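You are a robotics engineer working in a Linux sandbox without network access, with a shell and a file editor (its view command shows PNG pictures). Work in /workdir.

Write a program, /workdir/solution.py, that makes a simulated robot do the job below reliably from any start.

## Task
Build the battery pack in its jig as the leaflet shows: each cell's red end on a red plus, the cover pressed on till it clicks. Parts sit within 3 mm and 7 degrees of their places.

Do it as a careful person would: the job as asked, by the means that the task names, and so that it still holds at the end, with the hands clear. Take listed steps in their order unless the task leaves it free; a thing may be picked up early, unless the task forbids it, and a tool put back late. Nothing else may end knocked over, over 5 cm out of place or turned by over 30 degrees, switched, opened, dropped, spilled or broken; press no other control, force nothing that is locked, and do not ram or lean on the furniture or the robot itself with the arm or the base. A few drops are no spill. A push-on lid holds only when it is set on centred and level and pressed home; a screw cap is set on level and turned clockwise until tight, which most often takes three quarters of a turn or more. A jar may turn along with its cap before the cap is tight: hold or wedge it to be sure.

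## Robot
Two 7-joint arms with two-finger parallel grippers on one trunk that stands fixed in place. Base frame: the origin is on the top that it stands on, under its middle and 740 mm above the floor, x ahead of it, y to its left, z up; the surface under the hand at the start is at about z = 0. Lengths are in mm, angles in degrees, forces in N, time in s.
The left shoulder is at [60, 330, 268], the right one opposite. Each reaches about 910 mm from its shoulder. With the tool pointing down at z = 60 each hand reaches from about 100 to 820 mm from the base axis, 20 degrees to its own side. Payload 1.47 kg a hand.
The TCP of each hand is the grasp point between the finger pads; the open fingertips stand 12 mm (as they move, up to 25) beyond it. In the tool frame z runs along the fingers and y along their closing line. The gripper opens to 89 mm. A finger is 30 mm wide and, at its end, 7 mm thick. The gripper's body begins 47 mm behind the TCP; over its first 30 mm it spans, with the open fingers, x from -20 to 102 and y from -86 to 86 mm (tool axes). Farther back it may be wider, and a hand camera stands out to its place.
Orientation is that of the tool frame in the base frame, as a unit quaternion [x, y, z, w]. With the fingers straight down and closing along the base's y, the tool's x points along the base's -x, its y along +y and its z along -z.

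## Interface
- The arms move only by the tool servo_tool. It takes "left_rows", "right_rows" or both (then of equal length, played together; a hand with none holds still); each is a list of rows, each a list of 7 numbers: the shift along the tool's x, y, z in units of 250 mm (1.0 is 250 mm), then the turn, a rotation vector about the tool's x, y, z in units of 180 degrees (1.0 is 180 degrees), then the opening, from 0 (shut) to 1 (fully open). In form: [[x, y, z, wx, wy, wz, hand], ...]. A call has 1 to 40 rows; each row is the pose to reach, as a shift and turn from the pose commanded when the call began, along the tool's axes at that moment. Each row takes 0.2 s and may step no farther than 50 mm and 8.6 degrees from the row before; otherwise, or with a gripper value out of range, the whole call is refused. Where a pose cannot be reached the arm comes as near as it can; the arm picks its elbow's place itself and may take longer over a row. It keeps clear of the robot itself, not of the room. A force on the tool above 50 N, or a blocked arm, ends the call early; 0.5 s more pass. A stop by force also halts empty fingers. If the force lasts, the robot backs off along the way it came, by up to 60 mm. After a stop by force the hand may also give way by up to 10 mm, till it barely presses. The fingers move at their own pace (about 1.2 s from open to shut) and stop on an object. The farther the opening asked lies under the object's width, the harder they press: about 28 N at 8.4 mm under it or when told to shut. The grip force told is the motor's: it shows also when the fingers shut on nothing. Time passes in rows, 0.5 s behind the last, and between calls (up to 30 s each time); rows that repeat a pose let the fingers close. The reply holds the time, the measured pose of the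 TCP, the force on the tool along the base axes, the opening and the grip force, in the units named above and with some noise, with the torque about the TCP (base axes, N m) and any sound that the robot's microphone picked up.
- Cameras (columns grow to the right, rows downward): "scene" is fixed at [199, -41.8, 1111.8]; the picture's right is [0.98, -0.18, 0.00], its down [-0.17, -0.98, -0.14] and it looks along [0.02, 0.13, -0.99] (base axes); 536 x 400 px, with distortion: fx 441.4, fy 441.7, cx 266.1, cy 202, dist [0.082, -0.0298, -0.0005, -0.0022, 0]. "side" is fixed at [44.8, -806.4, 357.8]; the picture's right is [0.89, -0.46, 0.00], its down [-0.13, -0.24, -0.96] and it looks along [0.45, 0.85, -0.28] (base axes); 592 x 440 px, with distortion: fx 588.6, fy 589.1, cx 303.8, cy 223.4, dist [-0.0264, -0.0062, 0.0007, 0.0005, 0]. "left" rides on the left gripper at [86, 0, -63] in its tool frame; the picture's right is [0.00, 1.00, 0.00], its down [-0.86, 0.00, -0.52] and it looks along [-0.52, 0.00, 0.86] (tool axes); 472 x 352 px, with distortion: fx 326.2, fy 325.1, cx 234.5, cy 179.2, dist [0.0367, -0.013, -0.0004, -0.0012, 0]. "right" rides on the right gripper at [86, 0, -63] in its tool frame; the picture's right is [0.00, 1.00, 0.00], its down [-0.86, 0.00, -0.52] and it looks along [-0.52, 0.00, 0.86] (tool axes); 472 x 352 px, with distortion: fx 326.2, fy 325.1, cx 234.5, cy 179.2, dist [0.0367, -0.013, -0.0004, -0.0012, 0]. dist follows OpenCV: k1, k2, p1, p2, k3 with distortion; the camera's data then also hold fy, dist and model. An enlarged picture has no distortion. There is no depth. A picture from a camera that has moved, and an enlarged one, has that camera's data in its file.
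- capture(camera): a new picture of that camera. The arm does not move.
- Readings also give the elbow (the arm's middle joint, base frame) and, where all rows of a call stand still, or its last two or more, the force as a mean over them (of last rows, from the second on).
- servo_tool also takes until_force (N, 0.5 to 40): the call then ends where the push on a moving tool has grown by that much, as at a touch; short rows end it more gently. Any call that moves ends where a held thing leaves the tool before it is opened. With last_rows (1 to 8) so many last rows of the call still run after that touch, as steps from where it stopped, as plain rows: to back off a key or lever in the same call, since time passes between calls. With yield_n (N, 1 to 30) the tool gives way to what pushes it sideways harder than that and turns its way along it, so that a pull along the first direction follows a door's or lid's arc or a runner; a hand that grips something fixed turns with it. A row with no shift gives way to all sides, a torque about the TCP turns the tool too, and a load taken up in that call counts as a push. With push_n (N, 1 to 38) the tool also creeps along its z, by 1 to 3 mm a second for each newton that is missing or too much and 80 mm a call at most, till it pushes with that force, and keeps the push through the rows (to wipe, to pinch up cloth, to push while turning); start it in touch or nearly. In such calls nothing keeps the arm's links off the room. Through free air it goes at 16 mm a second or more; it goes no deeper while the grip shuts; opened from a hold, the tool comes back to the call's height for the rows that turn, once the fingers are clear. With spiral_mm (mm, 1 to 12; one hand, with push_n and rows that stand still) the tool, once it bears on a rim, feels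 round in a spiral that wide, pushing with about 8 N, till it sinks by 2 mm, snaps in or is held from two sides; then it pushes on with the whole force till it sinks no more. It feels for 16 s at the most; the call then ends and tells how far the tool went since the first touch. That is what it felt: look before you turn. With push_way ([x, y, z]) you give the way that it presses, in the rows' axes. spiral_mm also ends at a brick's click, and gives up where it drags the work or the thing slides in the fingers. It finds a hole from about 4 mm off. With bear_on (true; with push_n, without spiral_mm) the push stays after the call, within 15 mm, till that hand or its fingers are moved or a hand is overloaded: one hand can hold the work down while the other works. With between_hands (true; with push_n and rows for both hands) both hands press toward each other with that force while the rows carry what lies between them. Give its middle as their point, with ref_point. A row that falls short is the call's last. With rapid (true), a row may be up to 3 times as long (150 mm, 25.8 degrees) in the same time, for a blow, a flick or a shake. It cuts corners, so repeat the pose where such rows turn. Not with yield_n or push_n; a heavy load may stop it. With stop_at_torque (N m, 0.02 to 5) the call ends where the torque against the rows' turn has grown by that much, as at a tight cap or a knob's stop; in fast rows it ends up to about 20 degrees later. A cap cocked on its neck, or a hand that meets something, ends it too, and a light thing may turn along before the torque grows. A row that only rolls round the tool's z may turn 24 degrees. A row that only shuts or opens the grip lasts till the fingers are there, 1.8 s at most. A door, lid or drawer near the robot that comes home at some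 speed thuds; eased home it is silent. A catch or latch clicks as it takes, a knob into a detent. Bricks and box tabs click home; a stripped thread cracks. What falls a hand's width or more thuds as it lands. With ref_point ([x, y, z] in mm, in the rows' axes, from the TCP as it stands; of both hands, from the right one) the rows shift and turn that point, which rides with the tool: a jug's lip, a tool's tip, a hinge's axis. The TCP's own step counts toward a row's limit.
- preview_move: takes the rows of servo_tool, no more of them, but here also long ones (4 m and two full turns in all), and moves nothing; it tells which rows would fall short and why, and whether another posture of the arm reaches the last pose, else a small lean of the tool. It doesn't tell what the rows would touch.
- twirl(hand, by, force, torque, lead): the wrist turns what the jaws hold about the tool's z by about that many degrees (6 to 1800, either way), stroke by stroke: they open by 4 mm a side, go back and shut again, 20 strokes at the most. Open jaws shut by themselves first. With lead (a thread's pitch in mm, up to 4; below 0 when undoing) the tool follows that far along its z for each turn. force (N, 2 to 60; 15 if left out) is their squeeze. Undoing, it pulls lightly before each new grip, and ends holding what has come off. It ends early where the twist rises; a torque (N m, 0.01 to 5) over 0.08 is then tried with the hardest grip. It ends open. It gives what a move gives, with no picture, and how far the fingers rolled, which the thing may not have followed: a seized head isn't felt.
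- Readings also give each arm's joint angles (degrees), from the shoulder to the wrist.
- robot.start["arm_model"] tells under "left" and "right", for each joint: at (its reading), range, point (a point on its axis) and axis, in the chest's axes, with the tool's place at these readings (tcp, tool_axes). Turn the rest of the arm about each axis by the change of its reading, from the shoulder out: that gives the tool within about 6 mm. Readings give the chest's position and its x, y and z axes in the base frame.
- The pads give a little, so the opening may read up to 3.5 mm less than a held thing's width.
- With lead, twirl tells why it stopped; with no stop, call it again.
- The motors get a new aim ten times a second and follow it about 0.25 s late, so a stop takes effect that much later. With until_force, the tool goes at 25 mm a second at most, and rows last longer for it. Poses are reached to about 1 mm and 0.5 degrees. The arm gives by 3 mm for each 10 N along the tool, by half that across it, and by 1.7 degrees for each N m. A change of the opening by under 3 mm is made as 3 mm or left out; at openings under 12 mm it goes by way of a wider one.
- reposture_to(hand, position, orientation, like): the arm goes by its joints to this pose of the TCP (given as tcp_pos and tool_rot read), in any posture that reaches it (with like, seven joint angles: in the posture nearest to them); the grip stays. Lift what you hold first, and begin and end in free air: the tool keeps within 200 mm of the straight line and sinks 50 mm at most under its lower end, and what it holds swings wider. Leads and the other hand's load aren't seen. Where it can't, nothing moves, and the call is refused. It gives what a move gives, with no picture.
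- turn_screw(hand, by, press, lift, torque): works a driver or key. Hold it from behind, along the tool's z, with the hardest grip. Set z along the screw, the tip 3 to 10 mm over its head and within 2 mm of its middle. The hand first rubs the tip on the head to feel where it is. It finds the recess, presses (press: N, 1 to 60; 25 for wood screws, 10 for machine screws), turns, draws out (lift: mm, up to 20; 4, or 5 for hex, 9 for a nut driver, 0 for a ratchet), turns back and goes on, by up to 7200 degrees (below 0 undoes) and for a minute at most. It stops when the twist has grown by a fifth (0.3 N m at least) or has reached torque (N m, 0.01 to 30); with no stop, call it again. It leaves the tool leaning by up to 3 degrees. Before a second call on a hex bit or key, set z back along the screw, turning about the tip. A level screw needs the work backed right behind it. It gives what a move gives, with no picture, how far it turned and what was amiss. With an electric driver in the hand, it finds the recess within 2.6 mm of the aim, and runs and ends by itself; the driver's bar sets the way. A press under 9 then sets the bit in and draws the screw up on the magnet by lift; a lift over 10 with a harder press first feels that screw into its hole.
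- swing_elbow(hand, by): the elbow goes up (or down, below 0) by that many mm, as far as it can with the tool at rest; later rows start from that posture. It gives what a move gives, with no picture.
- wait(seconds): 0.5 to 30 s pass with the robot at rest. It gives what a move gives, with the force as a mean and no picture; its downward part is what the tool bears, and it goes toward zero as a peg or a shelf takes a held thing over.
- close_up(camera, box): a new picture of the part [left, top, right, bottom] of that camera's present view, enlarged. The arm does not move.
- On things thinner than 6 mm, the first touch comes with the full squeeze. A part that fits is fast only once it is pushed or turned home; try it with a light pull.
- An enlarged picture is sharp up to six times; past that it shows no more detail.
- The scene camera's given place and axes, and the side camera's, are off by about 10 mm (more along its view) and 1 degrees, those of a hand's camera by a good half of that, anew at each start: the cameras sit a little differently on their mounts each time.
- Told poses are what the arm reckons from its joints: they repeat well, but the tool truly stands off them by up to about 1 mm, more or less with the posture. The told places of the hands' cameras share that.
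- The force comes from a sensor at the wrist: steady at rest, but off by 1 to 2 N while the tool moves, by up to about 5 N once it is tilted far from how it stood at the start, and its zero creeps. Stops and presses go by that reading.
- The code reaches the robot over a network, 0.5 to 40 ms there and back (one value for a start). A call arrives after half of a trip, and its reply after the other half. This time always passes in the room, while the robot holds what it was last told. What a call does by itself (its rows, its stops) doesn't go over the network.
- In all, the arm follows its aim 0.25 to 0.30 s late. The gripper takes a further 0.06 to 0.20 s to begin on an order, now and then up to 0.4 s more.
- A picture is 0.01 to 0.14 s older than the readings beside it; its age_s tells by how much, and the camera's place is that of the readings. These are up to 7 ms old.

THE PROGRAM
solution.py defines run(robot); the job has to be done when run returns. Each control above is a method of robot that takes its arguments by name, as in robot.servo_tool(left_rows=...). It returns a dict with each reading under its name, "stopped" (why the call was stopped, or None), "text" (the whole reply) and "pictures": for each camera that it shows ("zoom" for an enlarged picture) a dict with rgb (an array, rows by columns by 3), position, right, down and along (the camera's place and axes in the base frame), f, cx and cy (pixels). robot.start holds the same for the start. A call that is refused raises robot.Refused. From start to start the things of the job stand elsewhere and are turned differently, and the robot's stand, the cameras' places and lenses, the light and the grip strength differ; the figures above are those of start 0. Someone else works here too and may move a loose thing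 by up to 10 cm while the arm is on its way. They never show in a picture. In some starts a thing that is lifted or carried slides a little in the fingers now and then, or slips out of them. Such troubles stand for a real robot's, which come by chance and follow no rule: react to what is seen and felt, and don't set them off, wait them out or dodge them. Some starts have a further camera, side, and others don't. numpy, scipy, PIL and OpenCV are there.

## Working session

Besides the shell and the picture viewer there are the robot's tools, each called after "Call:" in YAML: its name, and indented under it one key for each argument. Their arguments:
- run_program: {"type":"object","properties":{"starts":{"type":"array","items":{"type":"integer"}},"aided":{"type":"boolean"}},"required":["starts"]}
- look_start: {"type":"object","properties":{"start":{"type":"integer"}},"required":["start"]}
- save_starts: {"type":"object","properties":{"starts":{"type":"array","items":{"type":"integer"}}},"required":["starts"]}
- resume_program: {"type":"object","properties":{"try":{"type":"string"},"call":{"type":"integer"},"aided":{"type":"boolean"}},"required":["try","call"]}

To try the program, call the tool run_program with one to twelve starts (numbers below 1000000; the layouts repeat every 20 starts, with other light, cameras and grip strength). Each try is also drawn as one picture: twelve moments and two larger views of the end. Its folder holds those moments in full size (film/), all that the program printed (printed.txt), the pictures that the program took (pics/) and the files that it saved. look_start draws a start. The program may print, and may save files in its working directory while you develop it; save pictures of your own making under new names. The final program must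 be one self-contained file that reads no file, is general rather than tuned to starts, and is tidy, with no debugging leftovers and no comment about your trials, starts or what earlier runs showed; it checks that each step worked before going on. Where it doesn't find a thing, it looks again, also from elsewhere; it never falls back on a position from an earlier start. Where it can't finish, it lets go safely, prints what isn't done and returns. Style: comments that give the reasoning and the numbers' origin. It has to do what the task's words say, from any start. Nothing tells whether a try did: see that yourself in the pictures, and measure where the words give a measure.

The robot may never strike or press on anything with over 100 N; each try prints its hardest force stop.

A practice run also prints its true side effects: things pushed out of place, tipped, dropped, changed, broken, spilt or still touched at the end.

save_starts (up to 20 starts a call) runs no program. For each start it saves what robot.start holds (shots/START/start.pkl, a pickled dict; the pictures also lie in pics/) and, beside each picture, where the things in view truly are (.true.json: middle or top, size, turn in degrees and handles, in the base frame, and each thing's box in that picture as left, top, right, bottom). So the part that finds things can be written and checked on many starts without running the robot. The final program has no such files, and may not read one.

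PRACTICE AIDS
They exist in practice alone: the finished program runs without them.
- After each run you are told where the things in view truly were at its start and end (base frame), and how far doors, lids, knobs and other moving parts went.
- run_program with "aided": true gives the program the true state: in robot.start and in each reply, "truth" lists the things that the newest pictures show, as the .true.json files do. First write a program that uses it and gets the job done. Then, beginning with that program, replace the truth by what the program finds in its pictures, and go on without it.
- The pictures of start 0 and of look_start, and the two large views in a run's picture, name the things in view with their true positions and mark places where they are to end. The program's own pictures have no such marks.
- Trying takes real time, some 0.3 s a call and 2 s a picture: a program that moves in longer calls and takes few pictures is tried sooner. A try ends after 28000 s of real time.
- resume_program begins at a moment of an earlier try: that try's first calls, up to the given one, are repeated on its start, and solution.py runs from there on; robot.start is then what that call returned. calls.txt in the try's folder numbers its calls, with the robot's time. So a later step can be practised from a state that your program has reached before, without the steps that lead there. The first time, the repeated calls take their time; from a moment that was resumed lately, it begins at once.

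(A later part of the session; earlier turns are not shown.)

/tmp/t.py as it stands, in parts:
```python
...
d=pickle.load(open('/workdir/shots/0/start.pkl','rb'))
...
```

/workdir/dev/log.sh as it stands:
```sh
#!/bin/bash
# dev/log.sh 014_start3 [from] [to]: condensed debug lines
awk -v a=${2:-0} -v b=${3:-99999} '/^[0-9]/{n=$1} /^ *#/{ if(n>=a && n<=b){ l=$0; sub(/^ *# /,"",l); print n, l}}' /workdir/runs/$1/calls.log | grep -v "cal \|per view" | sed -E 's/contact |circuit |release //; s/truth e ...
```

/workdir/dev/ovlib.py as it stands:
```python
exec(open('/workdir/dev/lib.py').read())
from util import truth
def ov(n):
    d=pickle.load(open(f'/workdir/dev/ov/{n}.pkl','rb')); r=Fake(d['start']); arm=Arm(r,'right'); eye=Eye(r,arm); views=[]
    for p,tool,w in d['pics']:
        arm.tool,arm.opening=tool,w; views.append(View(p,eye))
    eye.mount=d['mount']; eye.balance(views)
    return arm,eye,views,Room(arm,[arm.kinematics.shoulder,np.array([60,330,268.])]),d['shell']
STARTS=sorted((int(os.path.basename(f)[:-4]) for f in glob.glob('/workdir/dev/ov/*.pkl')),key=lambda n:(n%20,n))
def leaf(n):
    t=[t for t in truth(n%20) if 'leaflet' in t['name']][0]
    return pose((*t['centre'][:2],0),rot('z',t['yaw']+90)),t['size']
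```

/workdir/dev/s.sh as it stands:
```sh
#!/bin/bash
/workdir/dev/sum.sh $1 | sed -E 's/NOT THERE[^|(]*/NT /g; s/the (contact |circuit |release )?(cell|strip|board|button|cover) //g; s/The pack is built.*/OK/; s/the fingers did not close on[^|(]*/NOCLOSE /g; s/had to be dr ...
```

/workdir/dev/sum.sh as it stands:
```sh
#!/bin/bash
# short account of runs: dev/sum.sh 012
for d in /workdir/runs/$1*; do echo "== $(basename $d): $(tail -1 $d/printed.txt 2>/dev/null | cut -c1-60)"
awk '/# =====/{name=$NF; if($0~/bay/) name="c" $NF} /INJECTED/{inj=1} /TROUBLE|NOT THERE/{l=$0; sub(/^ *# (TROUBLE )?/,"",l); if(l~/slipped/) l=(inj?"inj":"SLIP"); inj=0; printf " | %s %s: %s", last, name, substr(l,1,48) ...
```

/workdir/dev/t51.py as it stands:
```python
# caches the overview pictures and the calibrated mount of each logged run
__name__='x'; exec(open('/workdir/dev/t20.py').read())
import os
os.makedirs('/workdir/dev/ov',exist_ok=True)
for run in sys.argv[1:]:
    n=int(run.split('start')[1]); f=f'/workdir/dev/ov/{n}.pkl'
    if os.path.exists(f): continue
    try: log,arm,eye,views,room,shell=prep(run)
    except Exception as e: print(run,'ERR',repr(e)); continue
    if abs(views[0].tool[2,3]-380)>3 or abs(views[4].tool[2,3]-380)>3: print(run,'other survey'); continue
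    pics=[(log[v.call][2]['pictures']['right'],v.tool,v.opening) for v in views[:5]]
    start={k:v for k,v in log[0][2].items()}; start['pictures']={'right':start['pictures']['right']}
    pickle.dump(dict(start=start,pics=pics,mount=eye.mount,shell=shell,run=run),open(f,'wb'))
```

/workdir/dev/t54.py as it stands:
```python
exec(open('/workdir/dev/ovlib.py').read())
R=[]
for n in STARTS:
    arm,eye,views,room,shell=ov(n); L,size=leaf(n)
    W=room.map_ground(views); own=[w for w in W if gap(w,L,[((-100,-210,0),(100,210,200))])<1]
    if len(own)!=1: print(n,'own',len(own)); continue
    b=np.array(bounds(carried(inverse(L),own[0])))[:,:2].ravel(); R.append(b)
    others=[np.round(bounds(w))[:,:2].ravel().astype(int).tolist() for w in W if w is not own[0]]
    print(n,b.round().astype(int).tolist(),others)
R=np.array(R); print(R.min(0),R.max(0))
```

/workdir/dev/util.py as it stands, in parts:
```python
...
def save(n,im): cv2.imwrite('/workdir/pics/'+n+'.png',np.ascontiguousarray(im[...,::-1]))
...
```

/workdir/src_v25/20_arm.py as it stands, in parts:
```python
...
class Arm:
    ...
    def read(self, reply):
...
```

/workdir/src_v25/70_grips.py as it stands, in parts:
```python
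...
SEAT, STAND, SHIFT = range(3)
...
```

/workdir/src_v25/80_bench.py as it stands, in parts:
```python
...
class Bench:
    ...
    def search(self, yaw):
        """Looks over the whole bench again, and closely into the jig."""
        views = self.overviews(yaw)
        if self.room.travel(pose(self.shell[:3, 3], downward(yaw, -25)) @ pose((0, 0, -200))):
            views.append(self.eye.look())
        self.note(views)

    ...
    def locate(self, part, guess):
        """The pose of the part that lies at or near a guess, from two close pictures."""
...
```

Call:
run_program:
  starts: [512,501,502,503,504,505,506,507,508,509,510,511]

```text
start 512: the program ran to its end; ended at 749 s after 533 calls; force stops 0; side effects: none; picture: runs/031_start512/film.png
truly, at the start (base frame, mm): battery cell middle [292.0, 216.0, 15.0], turned -81.0 degrees; battery cell middle [298.0, 184.0, 15.0], turned -81.0 degrees; battery cell middle [303.0, 151.0, 15.0], turned -81.0 degrees; battery cell middle [308.0, 118.0, 15.0], turned -81.0 degrees; battery cell middle [313.0, 86.0, 15.0], turned -81.0 degrees; contact strip middle [392.0, 130.0, 20.0], turned -81.0 degrees; contact strip middle [432.0, 136.0, 20.0], turned -81.0 degrees; circuit board middle [587.0, -290.0, 7.0], turned -177.0 degrees; release button middle [194.0, -119.0, 23.0], turned -85.0 degrees; battery cover middle [333.0, -298.0, 21.0], turned 148.0 degrees; battery lower shell middle [308.0, -76.0, 22.0], turned -81.0 degrees; battery leaflet middle [590.0, 56.0, 133.0], turned -89.0 degrees
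truly, at the end (base frame, mm): battery cell middle [314.0, -106.0, 19.0], turned 99.0 degrees; battery cell middle [307.0, -62.0, 19.0], turned 99.0 degrees; battery cell middle [317.0, -129.0, 19.0], turned -81.0 degrees; battery cell middle [310.0, -85.0, 19.0], turned -81.0 degrees; battery cell middle [303.0, -40.0, 19.0], turned -81.0 degrees; contact strip middle [346.0, -79.0, 26.0], turned -81.0 degrees; contact strip middle [274.0, -90.0, 26.0], turned -81.0 degrees; circuit board middle [311.0, -84.0, 37.0], turned -81.0 degrees; release button middle [299.0, -15.0, 33.0], turned -81.0 degrees; battery cover middle [309.0, -76.0, 39.0], turned -81.0 degrees; battery lower shell middle [309.0, -76.0, 22.0], turned -81.0 degrees; battery leaflet middle [590.0, 56.0, 133.0], turned -89.0 degrees
The pack is built and its cover has clicked.

start 501: the program ran to its end; ended at 811 s after 590 calls; force stops 0; side effects: none; picture: runs/031_start501/film.png
truly, at the start (base frame, mm): battery cell middle [242.0, 216.0, 15.0], turned -81.0 degrees; battery cell middle [248.0, 184.0, 15.0], turned -81.0 degrees; battery cell middle [253.0, 151.0, 15.0], turned -81.0 degrees; battery cell middle [258.0, 118.0, 15.0], turned -81.0 degrees; battery cell middle [264.0, 86.0, 15.0], turned -81.0 degrees; contact strip middle [342.0, 130.0, 20.0], turned -81.0 degrees; contact strip middle [382.0, 136.0, 20.0], turned -81.0 degrees; circuit board middle [498.0, -396.0, 7.0], turned -78.0 degrees; release button middle [375.0, -18.0, 23.0], turned -162.0 degrees; battery cover middle [206.0, -315.0, 21.0], turned 105.0 degrees; battery leaflet middle [542.0, -24.0, 133.0], turned -91.0 degrees; battery lower shell middle [258.0, -76.0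, 22.0], turned -81.0 degrees
truly, at the end (base frame, mm): battery cell middle [263.0, -106.0, 19.0], turned 99.0 degrees; battery cell middle [257.0, -62.0, 19.0], turned 99.0 degrees; battery cell middle [267.0, -129.0, 19.0], turned -81.0 degrees; battery cell middle [260.0, -85.0, 19.0], turned -81.0 degrees; battery cell middle [253.0, -41.0, 19.0], turned -81.0 degrees; contact strip middle [296.0, -79.0, 26.0], turned -81.0 degrees; contact strip middle [224.0, -91.0, 26.0], turned -81.0 degrees; circuit board middle [260.0, -84.0, 37.0], turned -81.0 degrees; release button middle [249.0, -16.0, 33.0], turned -82.0 degrees; battery cover middle [259.0, -76.0, 39.0], turned -81.0 degrees; battery lower shell middle [259.0, -76.0, 22.0], turned -81.0 degrees; battery leaflet middle [542.0, -24.0, 133.0], turned -91.0 degrees
The pack is built and its cover has clicked.

start 502: the program ran to its end; ended at 737 s after 524 calls; force stops 0; side effects: none; picture: runs/031_start502/film.png
truly, at the start (base frame, mm): battery cell middle [242.0, 216.0, 15.0], turned -81.0 degrees; battery cell middle [248.0, 184.0, 15.0], turned -81.0 degrees; battery cell middle [253.0, 151.0, 15.0], turned -81.0 degrees; battery cell middle [258.0, 118.0, 15.0], turned -81.0 degrees; battery cell middle [263.0, 86.0, 15.0], turned -81.0 degrees; contact strip middle [342.0, 130.0, 20.0], turned -81.0 degrees; contact strip middle [382.0, 136.0, 20.0], turned -81.0 degrees; circuit board middle [485.0, -396.0, 7.0], turned 168.0 degrees; release button middle [404.0, -3.0, 23.0], turned -89.0 degrees; battery cover middle [260.0, -338.0, 21.0], turned -169.0 degrees; battery leaflet middle [568.0, 0.0, 133.0], turned -84.0 degrees; battery lower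 shell middle [258.0, -76.0, 22.0], turned -81.0 degrees
truly, at the end (base frame, mm): battery cell middle [263.0, -107.0, 19.0], turned 99.0 degrees; battery cell middle [256.0, -62.0, 19.0], turned 99.0 degrees; battery cell middle [267.0, -128.0, 19.0], turned -80.0 degrees; battery cell middle [260.0, -84.0, 19.0], turned -80.0 degrees; battery cell middle [253.0, -41.0, 19.0], turned -81.0 degrees; contact strip middle [295.0, -79.0, 26.0], turned -81.0 degrees; contact strip middle [224.0, -91.0, 26.0], turned -81.0 degrees; circuit board middle [260.0, -84.0, 37.0], turned -81.0 degrees; release button middle [249.0, -16.0, 33.0], turned -81.0 degrees; battery cover middle [259.0, -76.0, 39.0], turned -81.0 degrees; battery lower shell middle [259.0, -76.0, 22.0], turned -81.0 degrees; battery leaflet middle [568.0, 0.0, 133.0], turned -84.0 degrees
The pack is built and its cover has clicked.

start 503: the program ran to its end; ended at 856 s after 594 calls; force stops 0; side effects: none; picture: runs/031_start503/film.png
truly, at the start (base frame, mm): battery cell middle [292.0, 216.0, 15.0], turned -81.0 degrees; battery cell middle [298.0, 184.0, 15.0], turned -81.0 degrees; battery cell middle [303.0, 151.0, 15.0], turned -81.0 degrees; battery cell middle [308.0, 118.0, 15.0], turned -81.0 degrees; battery cell middle [313.0, 86.0, 15.0], turned -81.0 degrees; contact strip middle [392.0, 130.0, 20.0], turned -81.0 degrees; contact strip middle [432.0, 136.0, 20.0], turned -81.0 degrees; circuit board middle [433.0, -169.0, 7.0], turned -97.0 degrees; release button middle [175.0, -184.0, 23.0], turned 78.0 degrees; battery cover middle [232.0, -395.0, 21.0], turned 76.0 degrees; battery lower shell middle [308.0, -76.0, 22.0], turned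 -81.0 degrees; battery leaflet middle [608.0, 34.0, 133.0], turned -84.0 degrees
truly, at the end (base frame, mm): battery cell middle [313.0, -107.0, 19.0], turned 99.0 degrees; battery cell middle [306.0, -63.0, 19.0], turned 100.0 degrees; battery cell middle [317.0, -128.0, 19.0], turned -81.0 degrees; battery cell middle [310.0, -85.0, 19.0], turned -81.0 degrees; battery cell middle [303.0, -41.0, 19.0], turned -81.0 degrees; contact strip middle [345.0, -79.0, 26.0], turned -81.0 degrees; contact strip middle [274.0, -90.0, 26.0], turned 99.0 degrees; circuit board middle [310.0, -85.0, 37.0], turned -81.0 degrees; release button middle [299.0, -16.0, 33.0], turned 98.0 degrees; battery cover middle [308.0, -76.0, 39.0], turned -81.0 degrees; battery lower shell middle [308.0, -76.0, 22.0], turned -81.0 degrees; battery leaflet middle [608.0, 34.0, 133.0], turned -84.0 degrees
The pack is built and its cover has clicked.

start 504: the program ran to its end; ended at 819 s after 561 calls; force stops 0; side effects: none; picture: runs/031_start504/film.png
truly, at the start (base frame, mm): battery cell middle [292.0, 216.0, 15.0], turned -81.0 degrees; battery cell middle [298.0, 184.0, 15.0], turned -81.0 degrees; battery cell middle [303.0, 151.0, 15.0], turned -81.0 degrees; battery cell middle [308.0, 118.0, 15.0], turned -81.0 degrees; battery cell middle [313.0, 86.0, 15.0], turned -81.0 degrees; contact strip middle [392.0, 130.0, 20.0], turned -81.0 degrees; contact strip middle [432.0, 136.0, 20.0], turned -81.0 degrees; circuit board middle [409.0, -392.0, 7.0], turned -93.0 degrees; release button middle [406.0, -11.0, 23.0], turned -78.0 degrees; battery cover middle [239.0, -409.0, 21.0], turned 117.0 degrees; battery lower shell middle [308.0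, -76.0, 22.0], turned -81.0 degrees; battery leaflet middle [598.0, 9.0, 133.0], turned -85.0 degrees
truly, at the end (base frame, mm): battery cell middle [313.0, -107.0, 19.0], turned 99.0 degrees; battery cell middle [306.0, -63.0, 19.0], turned 99.0 degrees; battery cell middle [317.0, -129.0, 19.0], turned -81.0 degrees; battery cell middle [310.0, -85.0, 19.0], turned -81.0 degrees; battery cell middle [303.0, -41.0, 19.0], turned -81.0 degrees; contact strip middle [274.0, -91.0, 26.0], turned -81.0 degrees; contact strip middle [346.0, -79.0, 26.0], turned -81.0 degrees; circuit board middle [310.0, -84.0, 37.0], turned -81.0 degrees; release button middle [299.0, -16.0, 33.0], turned -80.0 degrees; battery cover middle [308.0, -76.0, 39.0], turned -81.0 degrees; battery lower shell middle [308.0, -76.0, 22.0], turned -81.0 degrees; battery leaflet middle [598.0, 9.0, 133.0], turned -85.0 degrees
The pack is built and its cover has clicked.

start 505: the program ran to its end; ended at 738 s after 523 calls; force stops 0; side effects: none; picture: runs/031_start505/film.png
truly, at the start (base frame, mm): battery cell middle [243.0, 316.0, 15.0], turned -81.0 degrees; battery cell middle [248.0, 284.0, 15.0], turned -81.0 degrees; battery cell middle [253.0, 251.0, 15.0], turned -81.0 degrees; battery cell middle [258.0, 218.0, 15.0], turned -81.0 degrees; battery cell middle [263.0, 186.0, 15.0], turned -81.0 degrees; contact strip middle [342.0, 230.0, 20.0], turned -81.0 degrees; contact strip middle [382.0, 236.0, 20.0], turned -81.0 degrees; circuit board middle [463.0, -228.0, 7.0], turned 178.0 degrees; release button middle [250.0, 135.0, 23.0], turned -31.0 degrees; battery cover middle [164.0, -143.0, 21.0], turned -20.0 degrees; battery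 leaflet middle [552.0, 141.0, 133.0], turned -79.0 degrees; battery lower shell middle [258.0, 24.0, 22.0], turned -81.0 degrees
truly, at the end (base frame, mm): battery cell middle [263.0, -7.0, 19.0], turned 99.0 degrees; battery cell middle [256.0, 37.0, 19.0], turned 99.0 degrees; battery cell middle [267.0, -29.0, 19.0], turned -81.0 degrees; battery cell middle [260.0, 15.0, 19.0], turned -81.0 degrees; battery cell middle [253.0, 59.0, 19.0], turned -81.0 degrees; contact strip middle [296.0, 21.0, 26.0], turned -81.0 degrees; contact strip middle [223.0, 10.0, 26.0], turned -81.0 degrees; circuit board middle [260.0, 16.0, 37.0], turned -81.0 degrees; release button middle [249.0, 84.0, 33.0], turned -81.0 degrees; battery cover middle [258.0, 24.0, 39.0], turned -81.0 degrees; battery lower shell middle [258.0, 24.0, 22.0], turned -81.0 degrees; battery leaflet middle [552.0, 141.0, 133.0], turned -79.0 degrees
The pack is built and its cover has clicked.

start 506: the program ran to its end; ended at 953 s after 627 calls; force stops 0; side effects: none; picture: runs/031_start506/film.png
truly, at the start (base frame, mm): battery cell middle [292.0, 216.0, 15.0], turned -81.0 degrees; battery cell middle [298.0, 184.0, 15.0], turned -81.0 degrees; battery cell middle [303.0, 151.0, 15.0], turned -81.0 degrees; battery cell middle [308.0, 118.0, 15.0], turned -81.0 degrees; battery cell middle [313.0, 86.0, 15.0], turned -81.0 degrees; contact strip middle [392.0, 130.0, 20.0], turned -81.0 degrees; contact strip middle [432.0, 136.0, 20.0], turned -81.0 degrees; circuit board middle [486.0, -454.0, 7.0], turned 5.0 degrees; release button middle [206.0, -27.0, 23.0], turned -23.0 degrees; battery cover middle [324.0, -285.0, 21.0], turned 114.0 degrees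; battery lower shell middle [308.0, -76.0, 22.0], turned -81.0 degrees; battery leaflet middle [618.0, -7.0, 133.0], turned -85.0 degrees
truly, at the end (base frame, mm): battery cell middle [313.0, -107.0, 19.0], turned 100.0 degrees; battery cell middle [307.0, -63.0, 19.0], turned 99.0 degrees; battery cell middle [316.0, -128.0, 19.0], turned -80.0 degrees; battery cell middle [310.0, -85.0, 19.0], turned -81.0 degrees; battery cell middle [303.0, -40.0, 19.0], turned -81.0 degrees; contact strip middle [346.0, -79.0, 26.0], turned -81.0 degrees; contact strip middle [274.0, -89.0, 26.0], turned -81.0 degrees; circuit board middle [310.0, -85.0, 37.0], turned -81.0 degrees; release button middle [299.0, -15.0, 33.0], turned -80.0 degrees; battery cover middle [308.0, -76.0, 39.0], turned -81.0 degrees; battery lower shell middle [308.0, -76.0, 22.0], turned -81.0 degrees; battery leaflet middle [618.0, -7.0, 133.0], turned -85.0 degrees
The pack is built and its cover has clicked.

start 507: the program ran to its end; ended at 735 s after 519 calls; force stops 0; side effects: none; picture: runs/031_start507/film.png
truly, at the start (base frame, mm): battery cell middle [292.0, 216.0, 15.0], turned -81.0 degrees; battery cell middle [298.0, 184.0, 15.0], turned -81.0 degrees; battery cell middle [303.0, 151.0, 15.0], turned -81.0 degrees; battery cell middle [308.0, 118.0, 15.0], turned -81.0 degrees; battery cell middle [313.0, 86.0, 15.0], turned -81.0 degrees; contact strip middle [392.0, 130.0, 20.0], turned -81.0 degrees; contact strip middle [432.0, 136.0, 20.0], turned -81.0 degrees; circuit board middle [435.0, -467.0, 7.0], turned -14.0 degrees; release button middle [437.0, -88.0, 23.0], turned -33.0 degrees; battery cover middle [348.0, -306.0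, 21.0], turned 114.0 degrees; battery leaflet middle [610.0, -64.0, 133.0], turned -80.0 degrees; battery lower shell middle [308.0, -76.0, 22.0], turned -81.0 degrees
truly, at the end (base frame, mm): battery cell middle [313.0, -107.0, 19.0], turned 99.0 degrees; battery cell middle [306.0, -63.0, 19.0], turned 99.0 degrees; battery cell middle [317.0, -129.0, 19.0], turned -81.0 degrees; battery cell middle [309.0, -84.0, 19.0], turned -81.0 degrees; battery cell middle [302.0, -41.0, 19.0], turned -81.0 degrees; contact strip middle [345.0, -78.0, 26.0], turned -81.0 degrees; contact strip middle [273.0, -90.0, 26.0], turned -81.0 degrees; circuit board middle [310.0, -85.0, 37.0], turned -81.0 degrees; release button middle [299.0, -15.0, 33.0], turned 98.0 degrees; battery cover middle [308.0, -76.0, 39.0], turned -81.0 degrees; battery lower shell middle [308.0, -76.0, 22.0], turned -81.0 degrees; battery leaflet middle [610.0, -64.0, 133.0], turned -80.0 degrees
The pack is built and its cover has clicked.

start 508: the program ran to its end; ended at 752 s after 517 calls; force stops 0; side effects: none; picture: runs/031_start508/film.png
truly, at the start (base frame, mm): battery cell middle [292.0, 266.0, 15.0], turned -81.0 degrees; battery cell middle [298.0, 234.0, 15.0], turned -81.0 degrees; battery cell middle [303.0, 201.0, 15.0], turned -81.0 degrees; battery cell middle [308.0, 168.0, 15.0], turned -81.0 degrees; battery cell middle [313.0, 136.0, 15.0], turned -81.0 degrees; contact strip middle [392.0, 180.0, 20.0], turned -81.0 degrees; contact strip middle [432.0, 186.0, 20.0], turned -81.0 degrees; circuit board middle [477.0, -381.0, 7.0], turned -92.0 degrees; release button middle [411.0, -180.0, 23.0], turned -107.0 degrees; battery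 cover middle [290.0, -320.0, 21.0], turned 178.0 degrees; battery lower shell middle [308.0, -26.0, 22.0], turned -81.0 degrees; battery leaflet middle [622.0, -7.0, 133.0], turned -83.0 degrees
truly, at the end (base frame, mm): battery cell middle [313.0, -56.0, 19.0], turned 99.0 degrees; battery cell middle [306.0, -13.0, 19.0], turned 99.0 degrees; battery cell middle [317.0, -79.0, 19.0], turned -81.0 degrees; battery cell middle [310.0, -35.0, 19.0], turned -80.0 degrees; battery cell middle [303.0, 9.0, 19.0], turned -81.0 degrees; contact strip middle [345.0, -29.0, 26.0], turned -81.0 degrees; contact strip middle [274.0, -41.0, 26.0], turned -81.0 degrees; circuit board middle [310.0, -35.0, 37.0], turned -81.0 degrees; release button middle [299.0, 34.0, 33.0], turned -81.0 degrees; battery cover middle [308.0, -26.0, 39.0], turned -81.0 degrees; battery lower shell middle [308.0, -26.0, 22.0], turned -81.0 degrees; battery leaflet middle [622.0, -7.0, 133.0], turned -83.0 degrees
The pack is built and its cover has clicked.

start 509: the program ran to its end; ended at 743 s after 516 calls; force stops 0; side effects: none; picture: runs/031_start509/film.png
truly, at the start (base frame, mm): battery cell middle [292.0, 216.0, 15.0], turned -81.0 degrees; battery cell middle [298.0, 184.0, 15.0], turned -81.0 degrees; battery cell middle [303.0, 151.0, 15.0], turned -81.0 degrees; battery cell middle [308.0, 118.0, 15.0], turned -81.0 degrees; battery cell middle [313.0, 86.0, 15.0], turned -81.0 degrees; contact strip middle [392.0, 130.0, 20.0], turned -81.0 degrees; contact strip middle [432.0, 136.0, 20.0], turned -81.0 degrees; circuit board middle [435.0, -142.0, 7.0], turned 86.0 degrees; release button middle [184.0, -24.0, 23.0], turned 29.0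 degrees; battery cover middle [296.0, -314.0, 21.0], turned 159.0 degrees; battery leaflet middle [616.0, -31.0, 133.0], turned -80.0 degrees; battery lower shell middle [308.0, -76.0, 22.0], turned -81.0 degrees
truly, at the end (base frame, mm): battery cell middle [313.0, -106.0, 19.0], turned 100.0 degrees; battery cell middle [306.0, -62.0, 19.0], turned 99.0 degrees; battery cell middle [316.0, -128.0, 19.0], turned -80.0 degrees; battery cell middle [309.0, -84.0, 19.0], turned -81.0 degrees; battery cell middle [302.0, -40.0, 19.0], turned -81.0 degrees; contact strip middle [273.0, -90.0, 26.0], turned -81.0 degrees; contact strip middle [346.0, -78.0, 26.0], turned -81.0 degrees; circuit board middle [310.0, -84.0, 37.0], turned -81.0 degrees; release button middle [299.0, -15.0, 33.0], turned 99.0 degrees; battery cover middle [308.0, -75.0, 39.0], turned -81.0 degrees; battery lower shell middle [308.0, -75.0, 22.0], turned -81.0 degrees; battery leaflet middle [616.0, -31.0, 133.0], turned -80.0 degrees
The pack is built and its cover has clicked.

start 510: the program ran to its end; ended at 730 s after 520 calls; force stops 0; side effects: none; picture: runs/031_start510/film.png
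truly, at the start (base frame, mm): battery cell middle [292.0, 216.0, 15.0], turned -81.0 degrees; battery cell middle [298.0, 184.0, 15.0], turned -81.0 degrees; battery cell middle [303.0, 151.0, 15.0], turned -81.0 degrees; battery cell middle [308.0, 118.0, 15.0], turned -81.0 degrees; battery cell middle [313.0, 86.0, 15.0], turned -81.0 degrees; contact strip middle [392.0, 130.0, 20.0], turned -81.0 degrees; contact strip middle [432.0, 136.0, 20.0], turned -81.0 degrees; circuit board middle [507.0, -351.0, 7.0], turned 7.0 degrees; release button middle [429.0, -37.0, 23.0], turned -173.0 degrees; battery cover middle [252.0, -357.0, 21.0], turned 178.0 degrees; battery lower shell middle [308.0, -76.0, 22.0], turned -81.0 degrees; battery leaflet middle [605.0, 43.0, 133.0], turned -82.0 degrees
truly, at the end (base frame, mm): battery cell middle [313.0, -106.0, 19.0], turned 99.0 degrees; battery cell middle [306.0, -63.0, 19.0], turned 99.0 degrees; battery cell middle [317.0, -129.0, 19.0], turned -81.0 degrees; battery cell middle [310.0, -85.0, 19.0], turned -81.0 degrees; battery cell middle [303.0, -41.0, 19.0], turned -81.0 degrees; contact strip middle [274.0, -90.0, 26.0], turned -81.0 degrees; contact strip middle [345.0, -79.0, 26.0], turned -81.0 degrees; circuit board middle [310.0, -85.0, 37.0], turned -81.0 degrees; release button middle [299.0, -16.0, 33.0], turned -81.0 degrees; battery cover middle [309.0, -76.0, 39.0], turned -81.0 degrees; battery lower shell middle [309.0, -76.0, 22.0], turned -81.0 degrees; battery leaflet middle [605.0, 43.0, 133.0], turned -82.0 degrees
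The pack is built and its cover has clicked.

start 511: the program ran to its end; ended at 726 s after 517 calls; force stops 0; side effects: none; picture: runs/031_start511/film.png
truly, at the start (base frame, mm): battery cell middle [292.0, 266.0, 15.0], turned -81.0 degrees; battery cell middle [298.0, 234.0, 15.0], turned -81.0 degrees; battery cell middle [303.0, 201.0, 15.0], turned -81.0 degrees; battery cell middle [308.0, 168.0, 15.0], turned -81.0 degrees; battery cell middle [312.0, 135.0, 15.0], turned -82.0 degrees; contact strip middle [392.0, 180.0, 20.0], turned -81.0 degrees; contact strip middle [432.0, 186.0, 20.0], turned -81.0 degrees; circuit board middle [490.0, -315.0, 7.0], turned -94.0 degrees; release button middle [197.0, -83.0, 23.0], turned 93.0 degrees; battery cover middle [246.0, -277.0, 21.0], turned -127.0 degrees; battery leaflet middle [616.0, 34.0, 133.0], turned -82.0 degrees; battery lower shell middle [308.0, -26.0, 22.0], turned -81.0 degrees
truly, at the end (base frame, mm): battery cell middle [313.0, -57.0, 19.0], turned 99.0 degrees; battery cell middle [306.0, -13.0, 19.0], turned 98.0 degrees; battery cell middle [317.0, -79.0, 19.0], turned -81.0 degrees; battery cell middle [310.0, -35.0, 19.0], turned -81.0 degrees; battery cell middle [303.0, 9.0, 19.0], turned -81.0 degrees; contact strip middle [346.0, -29.0, 26.0], turned -81.0 degrees; contact strip middle [275.0, -40.0, 26.0], turned -81.0 degrees; circuit board middle [310.0, -35.0, 37.0], turned -81.0 degrees; release button middle [299.0, 34.0, 33.0], turned 99.0 degrees; battery cover middle [309.0, -26.0, 39.0], turned -81.0 degrees; battery lower shell middle [309.0, -26.0, 22.0], turned -81.0 degrees; battery leaflet middle [616.0, 34.0, 133.0],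 turned -82.0 degrees
The pack is built and its cover has clicked.
```

```bash
cd /workdir && W=300 dev/s.sh 031; ls runs/031*/log.pkl | cut -d/ -f2 | xargs -P 2 -n 6 python3 dev/t51.py; python3 dev/t54.py | grep -E '^5[01][0-9] |own|^\['; cat runs/031*/calls.log | grep -E " locate " | awk '{print $3,$4}' | sort -k2 -n | head -8
```

```text
== 031_start501: OK
 (499 g1 w46.4 30) (513 g1 w46.4 30)
  extra:
== 031_start502: OK

  extra:
== 031_start503: OK
 | 352 strip: SLIP (384 g1 w26 30)
  extra: c4 7
== 031_start504: OK
 | 203 c2: SLIP
  extra:
== 031_start505: OK

  extra: strip 1
== 031_start506: OK
 | 77 c1: SLIP | 435 board: SLIP
  extra:
== 031_start507: OK

  extra:
== 031_start508: OK

  extra:
== 031_start509: OK

  extra:
== 031_start510: OK

  extra:
== 031_start511: OK

  extra:
== 031_start512: OK

  extra:
501 [-96, -213, 107, 221] [[661, 336, 877, 490]]
502 [-95, -213, 100, 219] []
503 [-95, -213, 100, 216] [[639, -778, 835, -710]]
504 [-100, -212, 103, 217] [[638, -780, 843, -670]]
505 [-95, -211, 100, 218] [[587, -769, 805, -580]]
506 [-97, -213, 98, 215] []
507 [-96, -214, 99, 211] [[636, -788, 839, -687], [707, 291, 928, 503]]
508 [-98, -211, 97, 214] [[639, -769, 849, -630], [718, 372, 924, 514]]
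509 [-97, -214, 98, 210] [[638, -778, 839, -691]]
510 [-95, -214, 100, 215] []
511 [-94, -211, 101, 215] [[639, -783, 852, -630]]
512 [-94, -210, 101, 216] []
[-102.38 -217.71   96.74  209.18] [ -93.25 -207.57  108.9   224.66]
circuit board
circuit board
circuit board
circuit board
circuit board
circuit board
circuit board
circuit board
```

```bash
cd /workdir && for k in locate near hand; do echo == $k; grep -H -E "^[0-9]+ $k " runs/031*/calls.log | sed -E 's#runs/031_start##; s#/calls.log:# #; s/(contact |circuit |release )//' | awk '{print $5,$4,$1,$2}' | sort -n | head -8 | tr '\n' ';'; echo; done; grep -H " shell " runs/031*/calls.log | cut -c1-120; grep -H -E "lowered \(" runs/031*/calls.log | grep -v "lowered (0, 0)" | head
```

```text
== locate

== near

== hand

runs/031_start501/calls.log:   # shell [258.09 -75.82] -80.98707834657009 0.23859421205639356
runs/031_start502/calls.log:   # shell [258.33 -75.17] -80.76973648563916 0.25801268866397825
runs/031_start503/calls.log:   # shell [308.16 -76.19] -80.95444248304834 0.2152918612326088
runs/031_start504/calls.log:   # shell [307.86 -75.48] -80.74642613038992 0.2793488017777278
runs/031_start505/calls.log:   # shell [257.96  24.37] -80.97751795758006 0.2269952813278732
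runs/031_start506/calls.log:   # shell [307.91 -75.91] -80.82570952469598 0.2455280826001199
runs/031_start507/calls.log:   # shell [308.28 -75.79] -80.75679003249789 0.2423178653551251
runs/031_start508/calls.log:   # shell [307.32 -25.44] -80.70616732545072 0.2687408139888062
runs/031_start509/calls.log:   # shell [308.18 -75.51] -80.83027009103283 0.23301543202704006
runs/031_start510/calls.log:   # shell [308.35 -75.18] -80.8528860387436 0.20837508177235722
runs/031_start511/calls.log:   # shell [308.22 -25.32] -81.10432532606247 0.22445596840978418
runs/031_start512/calls.log:   # shell [308.11 -75.43] -80.96849637578323 0.23632591161960748
runs/031_start503/calls.log:   # lowered (0, 1) [-0.09  1.36 11.43] 6.705292623709163 [-0.1 -0.1  0.8]
runs/031_start503/calls.log:   # lowered (0, -1) [ 0.8  -0.71  8.83] 6.705292623709163 [-0.1 -0.5  0.2]
runs/031_start503/calls.log:   # lowered (1, 0) [ 3.04 -0.66 10.73] 6.705292623709163 [-0.1  0.2 -0.3]
runs/031_start503/calls.log:   # lowered (-1, 0) [-2.86  0.48 11.83] 6.705292623709163 [ 0.  -0.1  0.3]
runs/031_start503/calls.log:   # lowered (1, 1) [ 2.96  0.77 11.43] 6.705292623709163 [0.2 0.3 0.5]
runs/031_start503/calls.log:   # lowered (-1, -1) [-2.37 -0.91 12.73] 6.705292623709163 [0.  0.3 0.2]
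runs/031_start503/calls.log:   # lowered (1, -1) [ 3.28 -1.    7.13] 6.705292623709163 [ 0.   0.3 -0.5]
runs/031_start505/calls.log:   # lowered (0, 1) [-0.15  0.81 -0.26] 0 [-0.3  0.   0.8]
```

```bash
cd /workdir && cat dev/mont.py; grep -n -E "SEAT|=====|TROUBLE" runs/030_start432/calls.log | head -20 | cut -c1-120;  grep -n -E "SEAT|=====|TROUBLE" runs/030_start435/calls.log | head -16 | cut -c1-120
```

```text
import sys,glob
from PIL import Image
def last(): return sorted(glob.glob('/workdir/runs/*'))[-1]
def mont(files,cols,out='/workdir/pics/m.png',scale=1,gamma=1):
    ims=[Image.open(f).convert('RGB') for f in files]
    w=max(i.width for i in ims);h=max(i.height for i in ims)
    W=Image.new('RGB',(w*cols,h*((len(ims)+cols-1)//cols)))
    for k,i in enumerate(ims): W.paste(i,(w*(k%cols),h*(k//cols)))
    if gamma!=1: W=W.point(lambda v:255*(v/255)**gamma)
    if scale!=1: W=W.resize((int(W.width*scale),int(W.height*scale)),Image.LANCZOS)
    W.save(out)
if __name__=='__main__':
    d=sys.argv[1]; d=last() if d=='-' else glob.glob(f'/workdir/runs/{d}*')[0]
    cols=int(sys.argv[2]); scale=float(sys.argv[3]); g=float(sys.argv[4])
    fs=[]
    for n in sys.argv[5:]: fs+=sorted(glob.glob(f'{d}/{n}.png'))
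    mont(fs,cols,scale=scale,gamma=g); print([f.split('/')[-1] for f in fs])
2:   # ===== the cell in bay 1
91:   # TROUBLE Trouble('it slipped out of the fingers')
92:   # ===== the cell in bay 1
175:   # SEAT [ 0.04 -0.92 -1.11 -0.41 -0.    0.03]
176:   # ===== the cell in bay 3
228:   # SEAT [-0.28 -0.48 -0.9  -0.55  0.   -0.06]
229:   # ===== the cell in bay 5
281:   # SEAT [ 0.11 -0.48 -0.88 -0.36 -0.    0.01]
282:   # ===== the cell in bay 2
335:   # SEAT [-0.35  0.72 -0.52 -0.51  0.   -0.05]
336:   # ===== the cell in bay 4
389:   # SEAT [ 0.08  0.29 -0.74 -0.01  0.   -0.06]
390:   # ===== the far contact strip
418:   # TROUBLE Trouble('it slipped out of the fingers')
419:   # ===== the far contact strip
494:   # SEAT [-0.59  0.96 -0.21 -5.52  0.29  0.14]
495:   # ===== the near contact strip
547:   # SEAT [-0.93 -0.09 -0.62  0.01  0.16 -0.36]
548:   # ===== the circuit board
591:   # TROUBLE Trouble('it slipped out of the fingers')
2:   # ===== the cell in bay 1
113:   # SEAT [-0.39  0.11 -0.41  0.1  -0.   -0.1 ]
114:   # ===== the cell in bay 3
141:   # TROUBLE Trouble('it slipped out of the fingers')
142:   # ===== the cell in bay 3
217:   # SEAT [ 0.17 -0.91 -0.76 -0.68 -0.    0.23]
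218:   # ===== the cell in bay 5
248:   # TROUBLE Trouble('it slipped out of the fingers')
249:   # ===== the cell in bay 5
430:   # SEAT [ 0.17 -0.18 -0.88 -0.37 -0.    0.23]
431:   # ===== the cell in bay 2
484:   # SEAT [ 0.1   0.28 -0.26 -0.13 -0.    0.41]
485:   # ===== the cell in bay 4
514:   # TROUBLE Trouble('it slipped out of the fingers')
515:   # ===== the cell in bay 4
591:   # SEAT [ 0.59  0.07  0.28 -0.96 -0.    0.29]
```

```bash
cd /workdir && for k in locate near hand; do echo == $k; grep -H -E "# $k " runs/031*/calls.log | sed -E 's#runs/031_start##; s#/calls.log:# #; s/(contact |circuit |release )//' | awk '{print $5,$4,$1}' | sort -n | head -8 | tr '\n' ';'; echo; done; dev/log.sh 031_start503 190 345 | cut -c1-150 | head -50; python3 - <<'EOF'
import sys,glob; sys.path.insert(0,'/workdir/dev'); sys.argv=['x']
import re
from PIL import Image
fs=[]
for run in ('030_start432','030_start435'):
    L=open(f'/workdir/runs/{run}/calls.log').read()
    pre=L[:L.index('===== the far contact strip')]
    n=int(re.findall(r'(?m)^\s*(\d+) ',pre)[-1])
    c=[f for f in sorted(glob.glob(f'/workdir/runs/{run}/fit*locate.png')) if int(f.split('fit')[1][:4])<=n][-2:]
    fs+=c
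print(fs)
W=Image.new('RGB',(472*4,352))
for k,f in enumerate(fs): W.paste(Image.open(f).convert('RGB').resize((472,352)),(472*k,0))
W.resize((1416,264)).save('/workdir/pics/m.png')
EOF
```

```text
== locate
0.39 board 512;0.39 board 512;0.45 board 509;0.45 board 509;0.46 board 505;0.46 board 505;0.47 board 511;0.47 board 511;
== near
0.35 cover 501;0.43 cover 506;0.46 cover 501;0.46 cover 503;0.48 cover 502;0.48 cover 510;0.49 cover 509;0.51 cover 507;
== hand
0.47 cell 505;0.49 cell 505;0.5 cover 501;0.52 strip 511;0.53 cell 505;0.53 cover 509;0.54 strip 511;0.54 strip 512;
190 grip 0 65 0 0.0 0.00
193 near cell 0.98 [0.5 0.11 -0.02 -0. 0. 0.24] 
200 hand cell 0.95 [-0.32 0.67 -0.02 0.45 -0. 0.61] 
209 hand cell 0.99 [-0.04 0.05 -0.01 -0. 0. 0.01] 
212 lowered (0, 0) [0.1 0. 7.66] 7.45 [0.3 0.2 -0.2]
223 locate cell 0.83 
223 SEAT [-0.14 0.25 0.02 -0.12 -0. 0.57]
223 ===== the cell in bay 4
230 locate cell 0.84 
233 grip 0 65 0 0.0 0.00
236 near cell 0.87 [-0.03 -0.48 -0.01 0. -0. 0.03] 
243 hand cell 0.93 [0.15 -0.13 0.02 0.28 0. 0.3] 
252 hand cell 0.77 [2.98 0.97 0.01 -0.06 0. -0.] 
255 lowered (0, 0) [-0.36 0.29 11.43] 6.70 [0. 0.1 0.6]
258 lowered (0, 1) [-0.09 1.36 11.43] 6.70 [-0.1 -0.1 0.8]
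261 lowered (0, -1) [0.8 -0.71 8.83] 6.70 [-0.1 -0.5 0.2]
264 lowered (1, 0) [3.04 -0.66 10.73] 6.70 [-0.1 0.2 -0.3]
267 lowered (-1, 0) [-2.86 0.48 11.83] 6.70 [0. -0.1 0.3]
270 lowered (1, 1) [2.96 0.77 11.43] 6.70 [0.2 0.3 0.5]
273 lowered (-1, -1) [-2.37 -0.91 12.73] 6.70 [0. 0.3 0.2]
276 lowered (1, -1) [3.28 -1. 7.13] 6.70 [0. 0.3 -0.5]
287 locate cell 0.76 
287 SEAT [0.35 -0.25 -0.32 0.59 0. 0.5]
287 ===== the far strip
294 locate strip 0.58 
297 grip 0 2.4 0 0.0 0.00
300 near strip 0.72 [0.53 0.29 -0. -0. -0. 0.02] 
307 hand strip 0.71 [-0.04 -0.33 -0. 0.02 0. 0.38] 
315 hand strip 0.68 [0.22 0.03 -0. -0.07 0. -0.12] 
318 lowered (0, 0) [-0.39 -0.06 -0.27] 0 [0.3 0.1 0.7]
329 locate strip 0.77 
329 SEAT [-0.29 -0.18 -0.58 -0.06 0.09 0.27]
329 ===== the near strip
336 locate strip 0.69 
339 grip 0 2.4 0 0.0 0.00
342 near strip 0.7 [0.83 0.11 -0. -0. -0. 0.04] 
['/workdir/runs/030_start432/fit0317_038_locate.png', '/workdir/runs/030_start432/fit0317_039_locate.png', '/workdir/runs/030_start435/fit0481_052_locate.png', '/workdir/runs/030_start435/fit0481_053_locate.png']
```

View /workdir/pics/m.png

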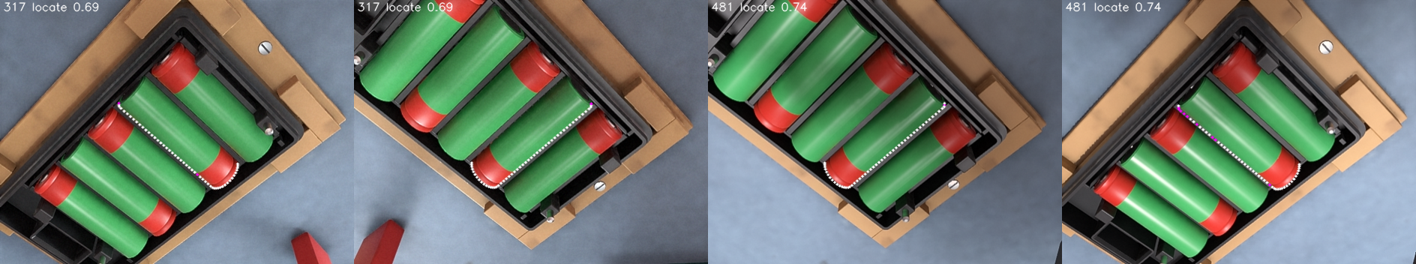

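```bash
cd /workdir && python3 - <<'EOF'
import glob,re,collections,numpy as np
S=collections.defaultdict(list)
for f in sorted(glob.glob('runs/0[23]*/calls.log')):
    if f.split('/')[1][:3]<'023': continue
    L=[l for l in open(f) if '# ' in l]
    for a,b in zip(L,L[1:]):
        m=re.search(r'# locate (?:contact |circuit |release )?(\w+) ([\d.]+)',a)
        if m and '# SEAT' in b:
            six=np.array(re.search(r'\[(.*)\]',b).group(1).split(),float)
            S[m.group(1)].append((float(m.group(2)),f.split('/')[1],np.linalg.norm(six[:3]),np.linalg.norm(six[3:])))
for k,v in S.items():
    v.sort(); print(k,len(v),'low',[(s,r[:3]+r[9:]) for s,r,_,_ in v[:6]],'median',v[len(v)//2][0]); d=sorted(x[2] for x in v); print('    dist',np.round(d[-6:],1),np.round(np.median(d),1))
EOF
sed -n '/^def evidence/,/^def sightings/p' src/40_parts.py
```

```text
cell 289 low [(0.64, '02417'), (0.67, '028400'), (0.67, '031511'), (0.68, '023120'), (0.68, '024118'), (0.68, '027209')] median 0.74
    dist [1.5 1.7 1.8 1.9 2.  4.8] 0.9
strip 112 low [(0.56, '031506'), (0.62, '028418'), (0.64, '030427'), (0.65, '030434'), (0.67, '027321'), (0.68, '027203')] median 0.75
    dist [1.9 1.9 2.  2.  2.2 2.3] 1.0
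board 56 low [(0.34, '023117'), (0.36, '023130'), (0.39, '027209'), (0.39, '031512'), (0.41, '028415'), (0.41, '030435')] median 0.53
    dist [1.5 1.5 1.5 1.6 1.6 2.2] 1.1
button 55 low [(0.63, '023130'), (0.63, '027203'), (0.63, '030435'), (0.63, '031504'), (0.64, '023114'), (0.65, '023115')] median 0.69
    dist [1.9 1.9 2.  2.1 2.2 2.3] 1.5
cover 58 low [(0.6, '023130'), (0.6, '031511'), (0.65, '023113'), (0.65, '026203'), (0.65, '026209'), (0.65, '031512')] median 0.69
    dist [3.4 3.4 3.5 3.6 3.6 3.9] 3.0
def evidence(part, view):
    """How well each pixel suits each of the three stencils.  A hidden one suits half, and so
    does a colour that a packed part of the same kind would show there anyway."""
    if part not in view.layers:
        own, known = view.colour(part.colour), packed_kin(part, view, 1.5)
        marked = view.colour(part.patch_colour) if part.patches else 0 * own
        if part is CELL:      # its colour includes its red
            layers = np.dstack([own - marked, marked, 1 - own])
        else:                 # a patch that glare or blur has paled still makes a hole, which counts half
            layers = np.dstack([own, np.maximum(marked, (1 - own) / 2), 1 - own])
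        layers[..., 2] += (layers[..., :2] * known).sum(axis=2)
        layers[..., :2] *= 1 - .45 * known
        layers[view.hidden] = .5
        view.layers[part] = layers
    return view.layers[part]


def likeness(part, place, view):
    """How much a picture looks like the part at this place, up to 1.  A missing patch or more
    of its colour all round makes it something else; what is out of sight counts half."""
    plain, patch, clear = (cv2.mean(evidence(part, view), mask)[k] if mask.any() else .5
                           for k, mask in enumerate(cv2.split(stencils(part, place, view).view(np.uint8))))
    seen = view.shows(carried(place, part.box)).mean()
    return plain * (.3 + .7 * patch if part.patches else 1) * (.3 + .7 * clear) * (.6 + .4 * seen)


def match(part, rest, view, layers, blob, slack):
    """The pose, lying like rest, whose stencils suit a blob best: tried every 10 degrees, with
    its middle up to slack pixels outside the blob."""
    x, y, width, height = np.add(cv2.boundingRect(np.uint8(blob)), (-slack, -slack, 2 * slack, 2 * slack))
    middle, pixel = carried(rest, part.middle), np.array([x + width // 2, y + height // 2])
    ground, best = view.at_height(pixel, middle[2])[0], (-1, None)
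    for yaw in range(0, 360, 10):
        turned = pose(turn=rot('z', yaw)) @ pose(-middle) @ rest
        masks = stencils(part, pose(ground) @ turned, view)
        left, top, across, down = cv2.boundingRect(np.uint8(masks.any(axis=2)))
        if not across:
            continue
        kernel = masks[top:top + down, left:left + across]
        kernel = np.float32(kernel * (1, .5, .7) / (kernel.sum(axis=(0, 1)) + 1))
        corner = np.array([x + left, y + top]) - pixel
        window = cv2.warpAffine(layers, np.c_[np.eye(2), -corner], (width + across - 1, height + down - 1),
                                flags=cv2.INTER_NEAREST, borderValue=(.5, .5, .5))
        _, score, _, (u, v) = cv2.minMaxLoc(cv2.matchTemplate(window, kernel, cv2.TM_CCORR))
        if score > best[0]:
            best = score, pose(view.at_height((x + u, y + v), middle[2])[0]) @ turned
    return best[1]


def sightings(part, view):
```

```bash
cd /workdir && grep -n -B1 "SEAT" runs/031_start512/calls.log | grep board; ls runs/031_start512/fit*locate.png | tail -12; python3 - <<'EOF'
import glob,re
from PIL import Image
fs=[]
for run in ('031_start512','027_start209','023_start117'):
    run=glob.glob('/workdir/runs/'+run)[0]
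    L=open(run+'/calls.log').read()
    pre=L[:L.index('===== the release button')]
    n=int(re.findall(r'(?m)^\s*(\d+) ',pre)[-1])
    fs+=[f for f in sorted(glob.glob(f'{run}/fit*locate.png')) if int(f.split('fit')[1][:4])<=n][-2:]
W=Image.new('RGB',(472*3,352*2))
for k,f in enumerate(fs): W.paste(Image.open(f).convert('RGB').resize((472,352)),(472*(k//2),352*(k%2)))
W.save('/workdir/pics/m.png')
EOF
```

```text
516-   # locate circuit board 0.39 
runs/031_start512/fit0361_050_locate.png
runs/031_start512/fit0361_051_locate.png
runs/031_start512/fit0422_055_locate.png
runs/031_start512/fit0422_056_locate.png
runs/031_start512/fit0429_057_locate.png
runs/031_start512/fit0429_058_locate.png
runs/031_start512/fit0476_062_locate.png
runs/031_start512/fit0476_063_locate.png
runs/031_start512/fit0483_064_locate.png
runs/031_start512/fit0483_065_locate.png
runs/031_start512/fit0532_069_locate.png
runs/031_start512/fit0532_070_locate.png
```

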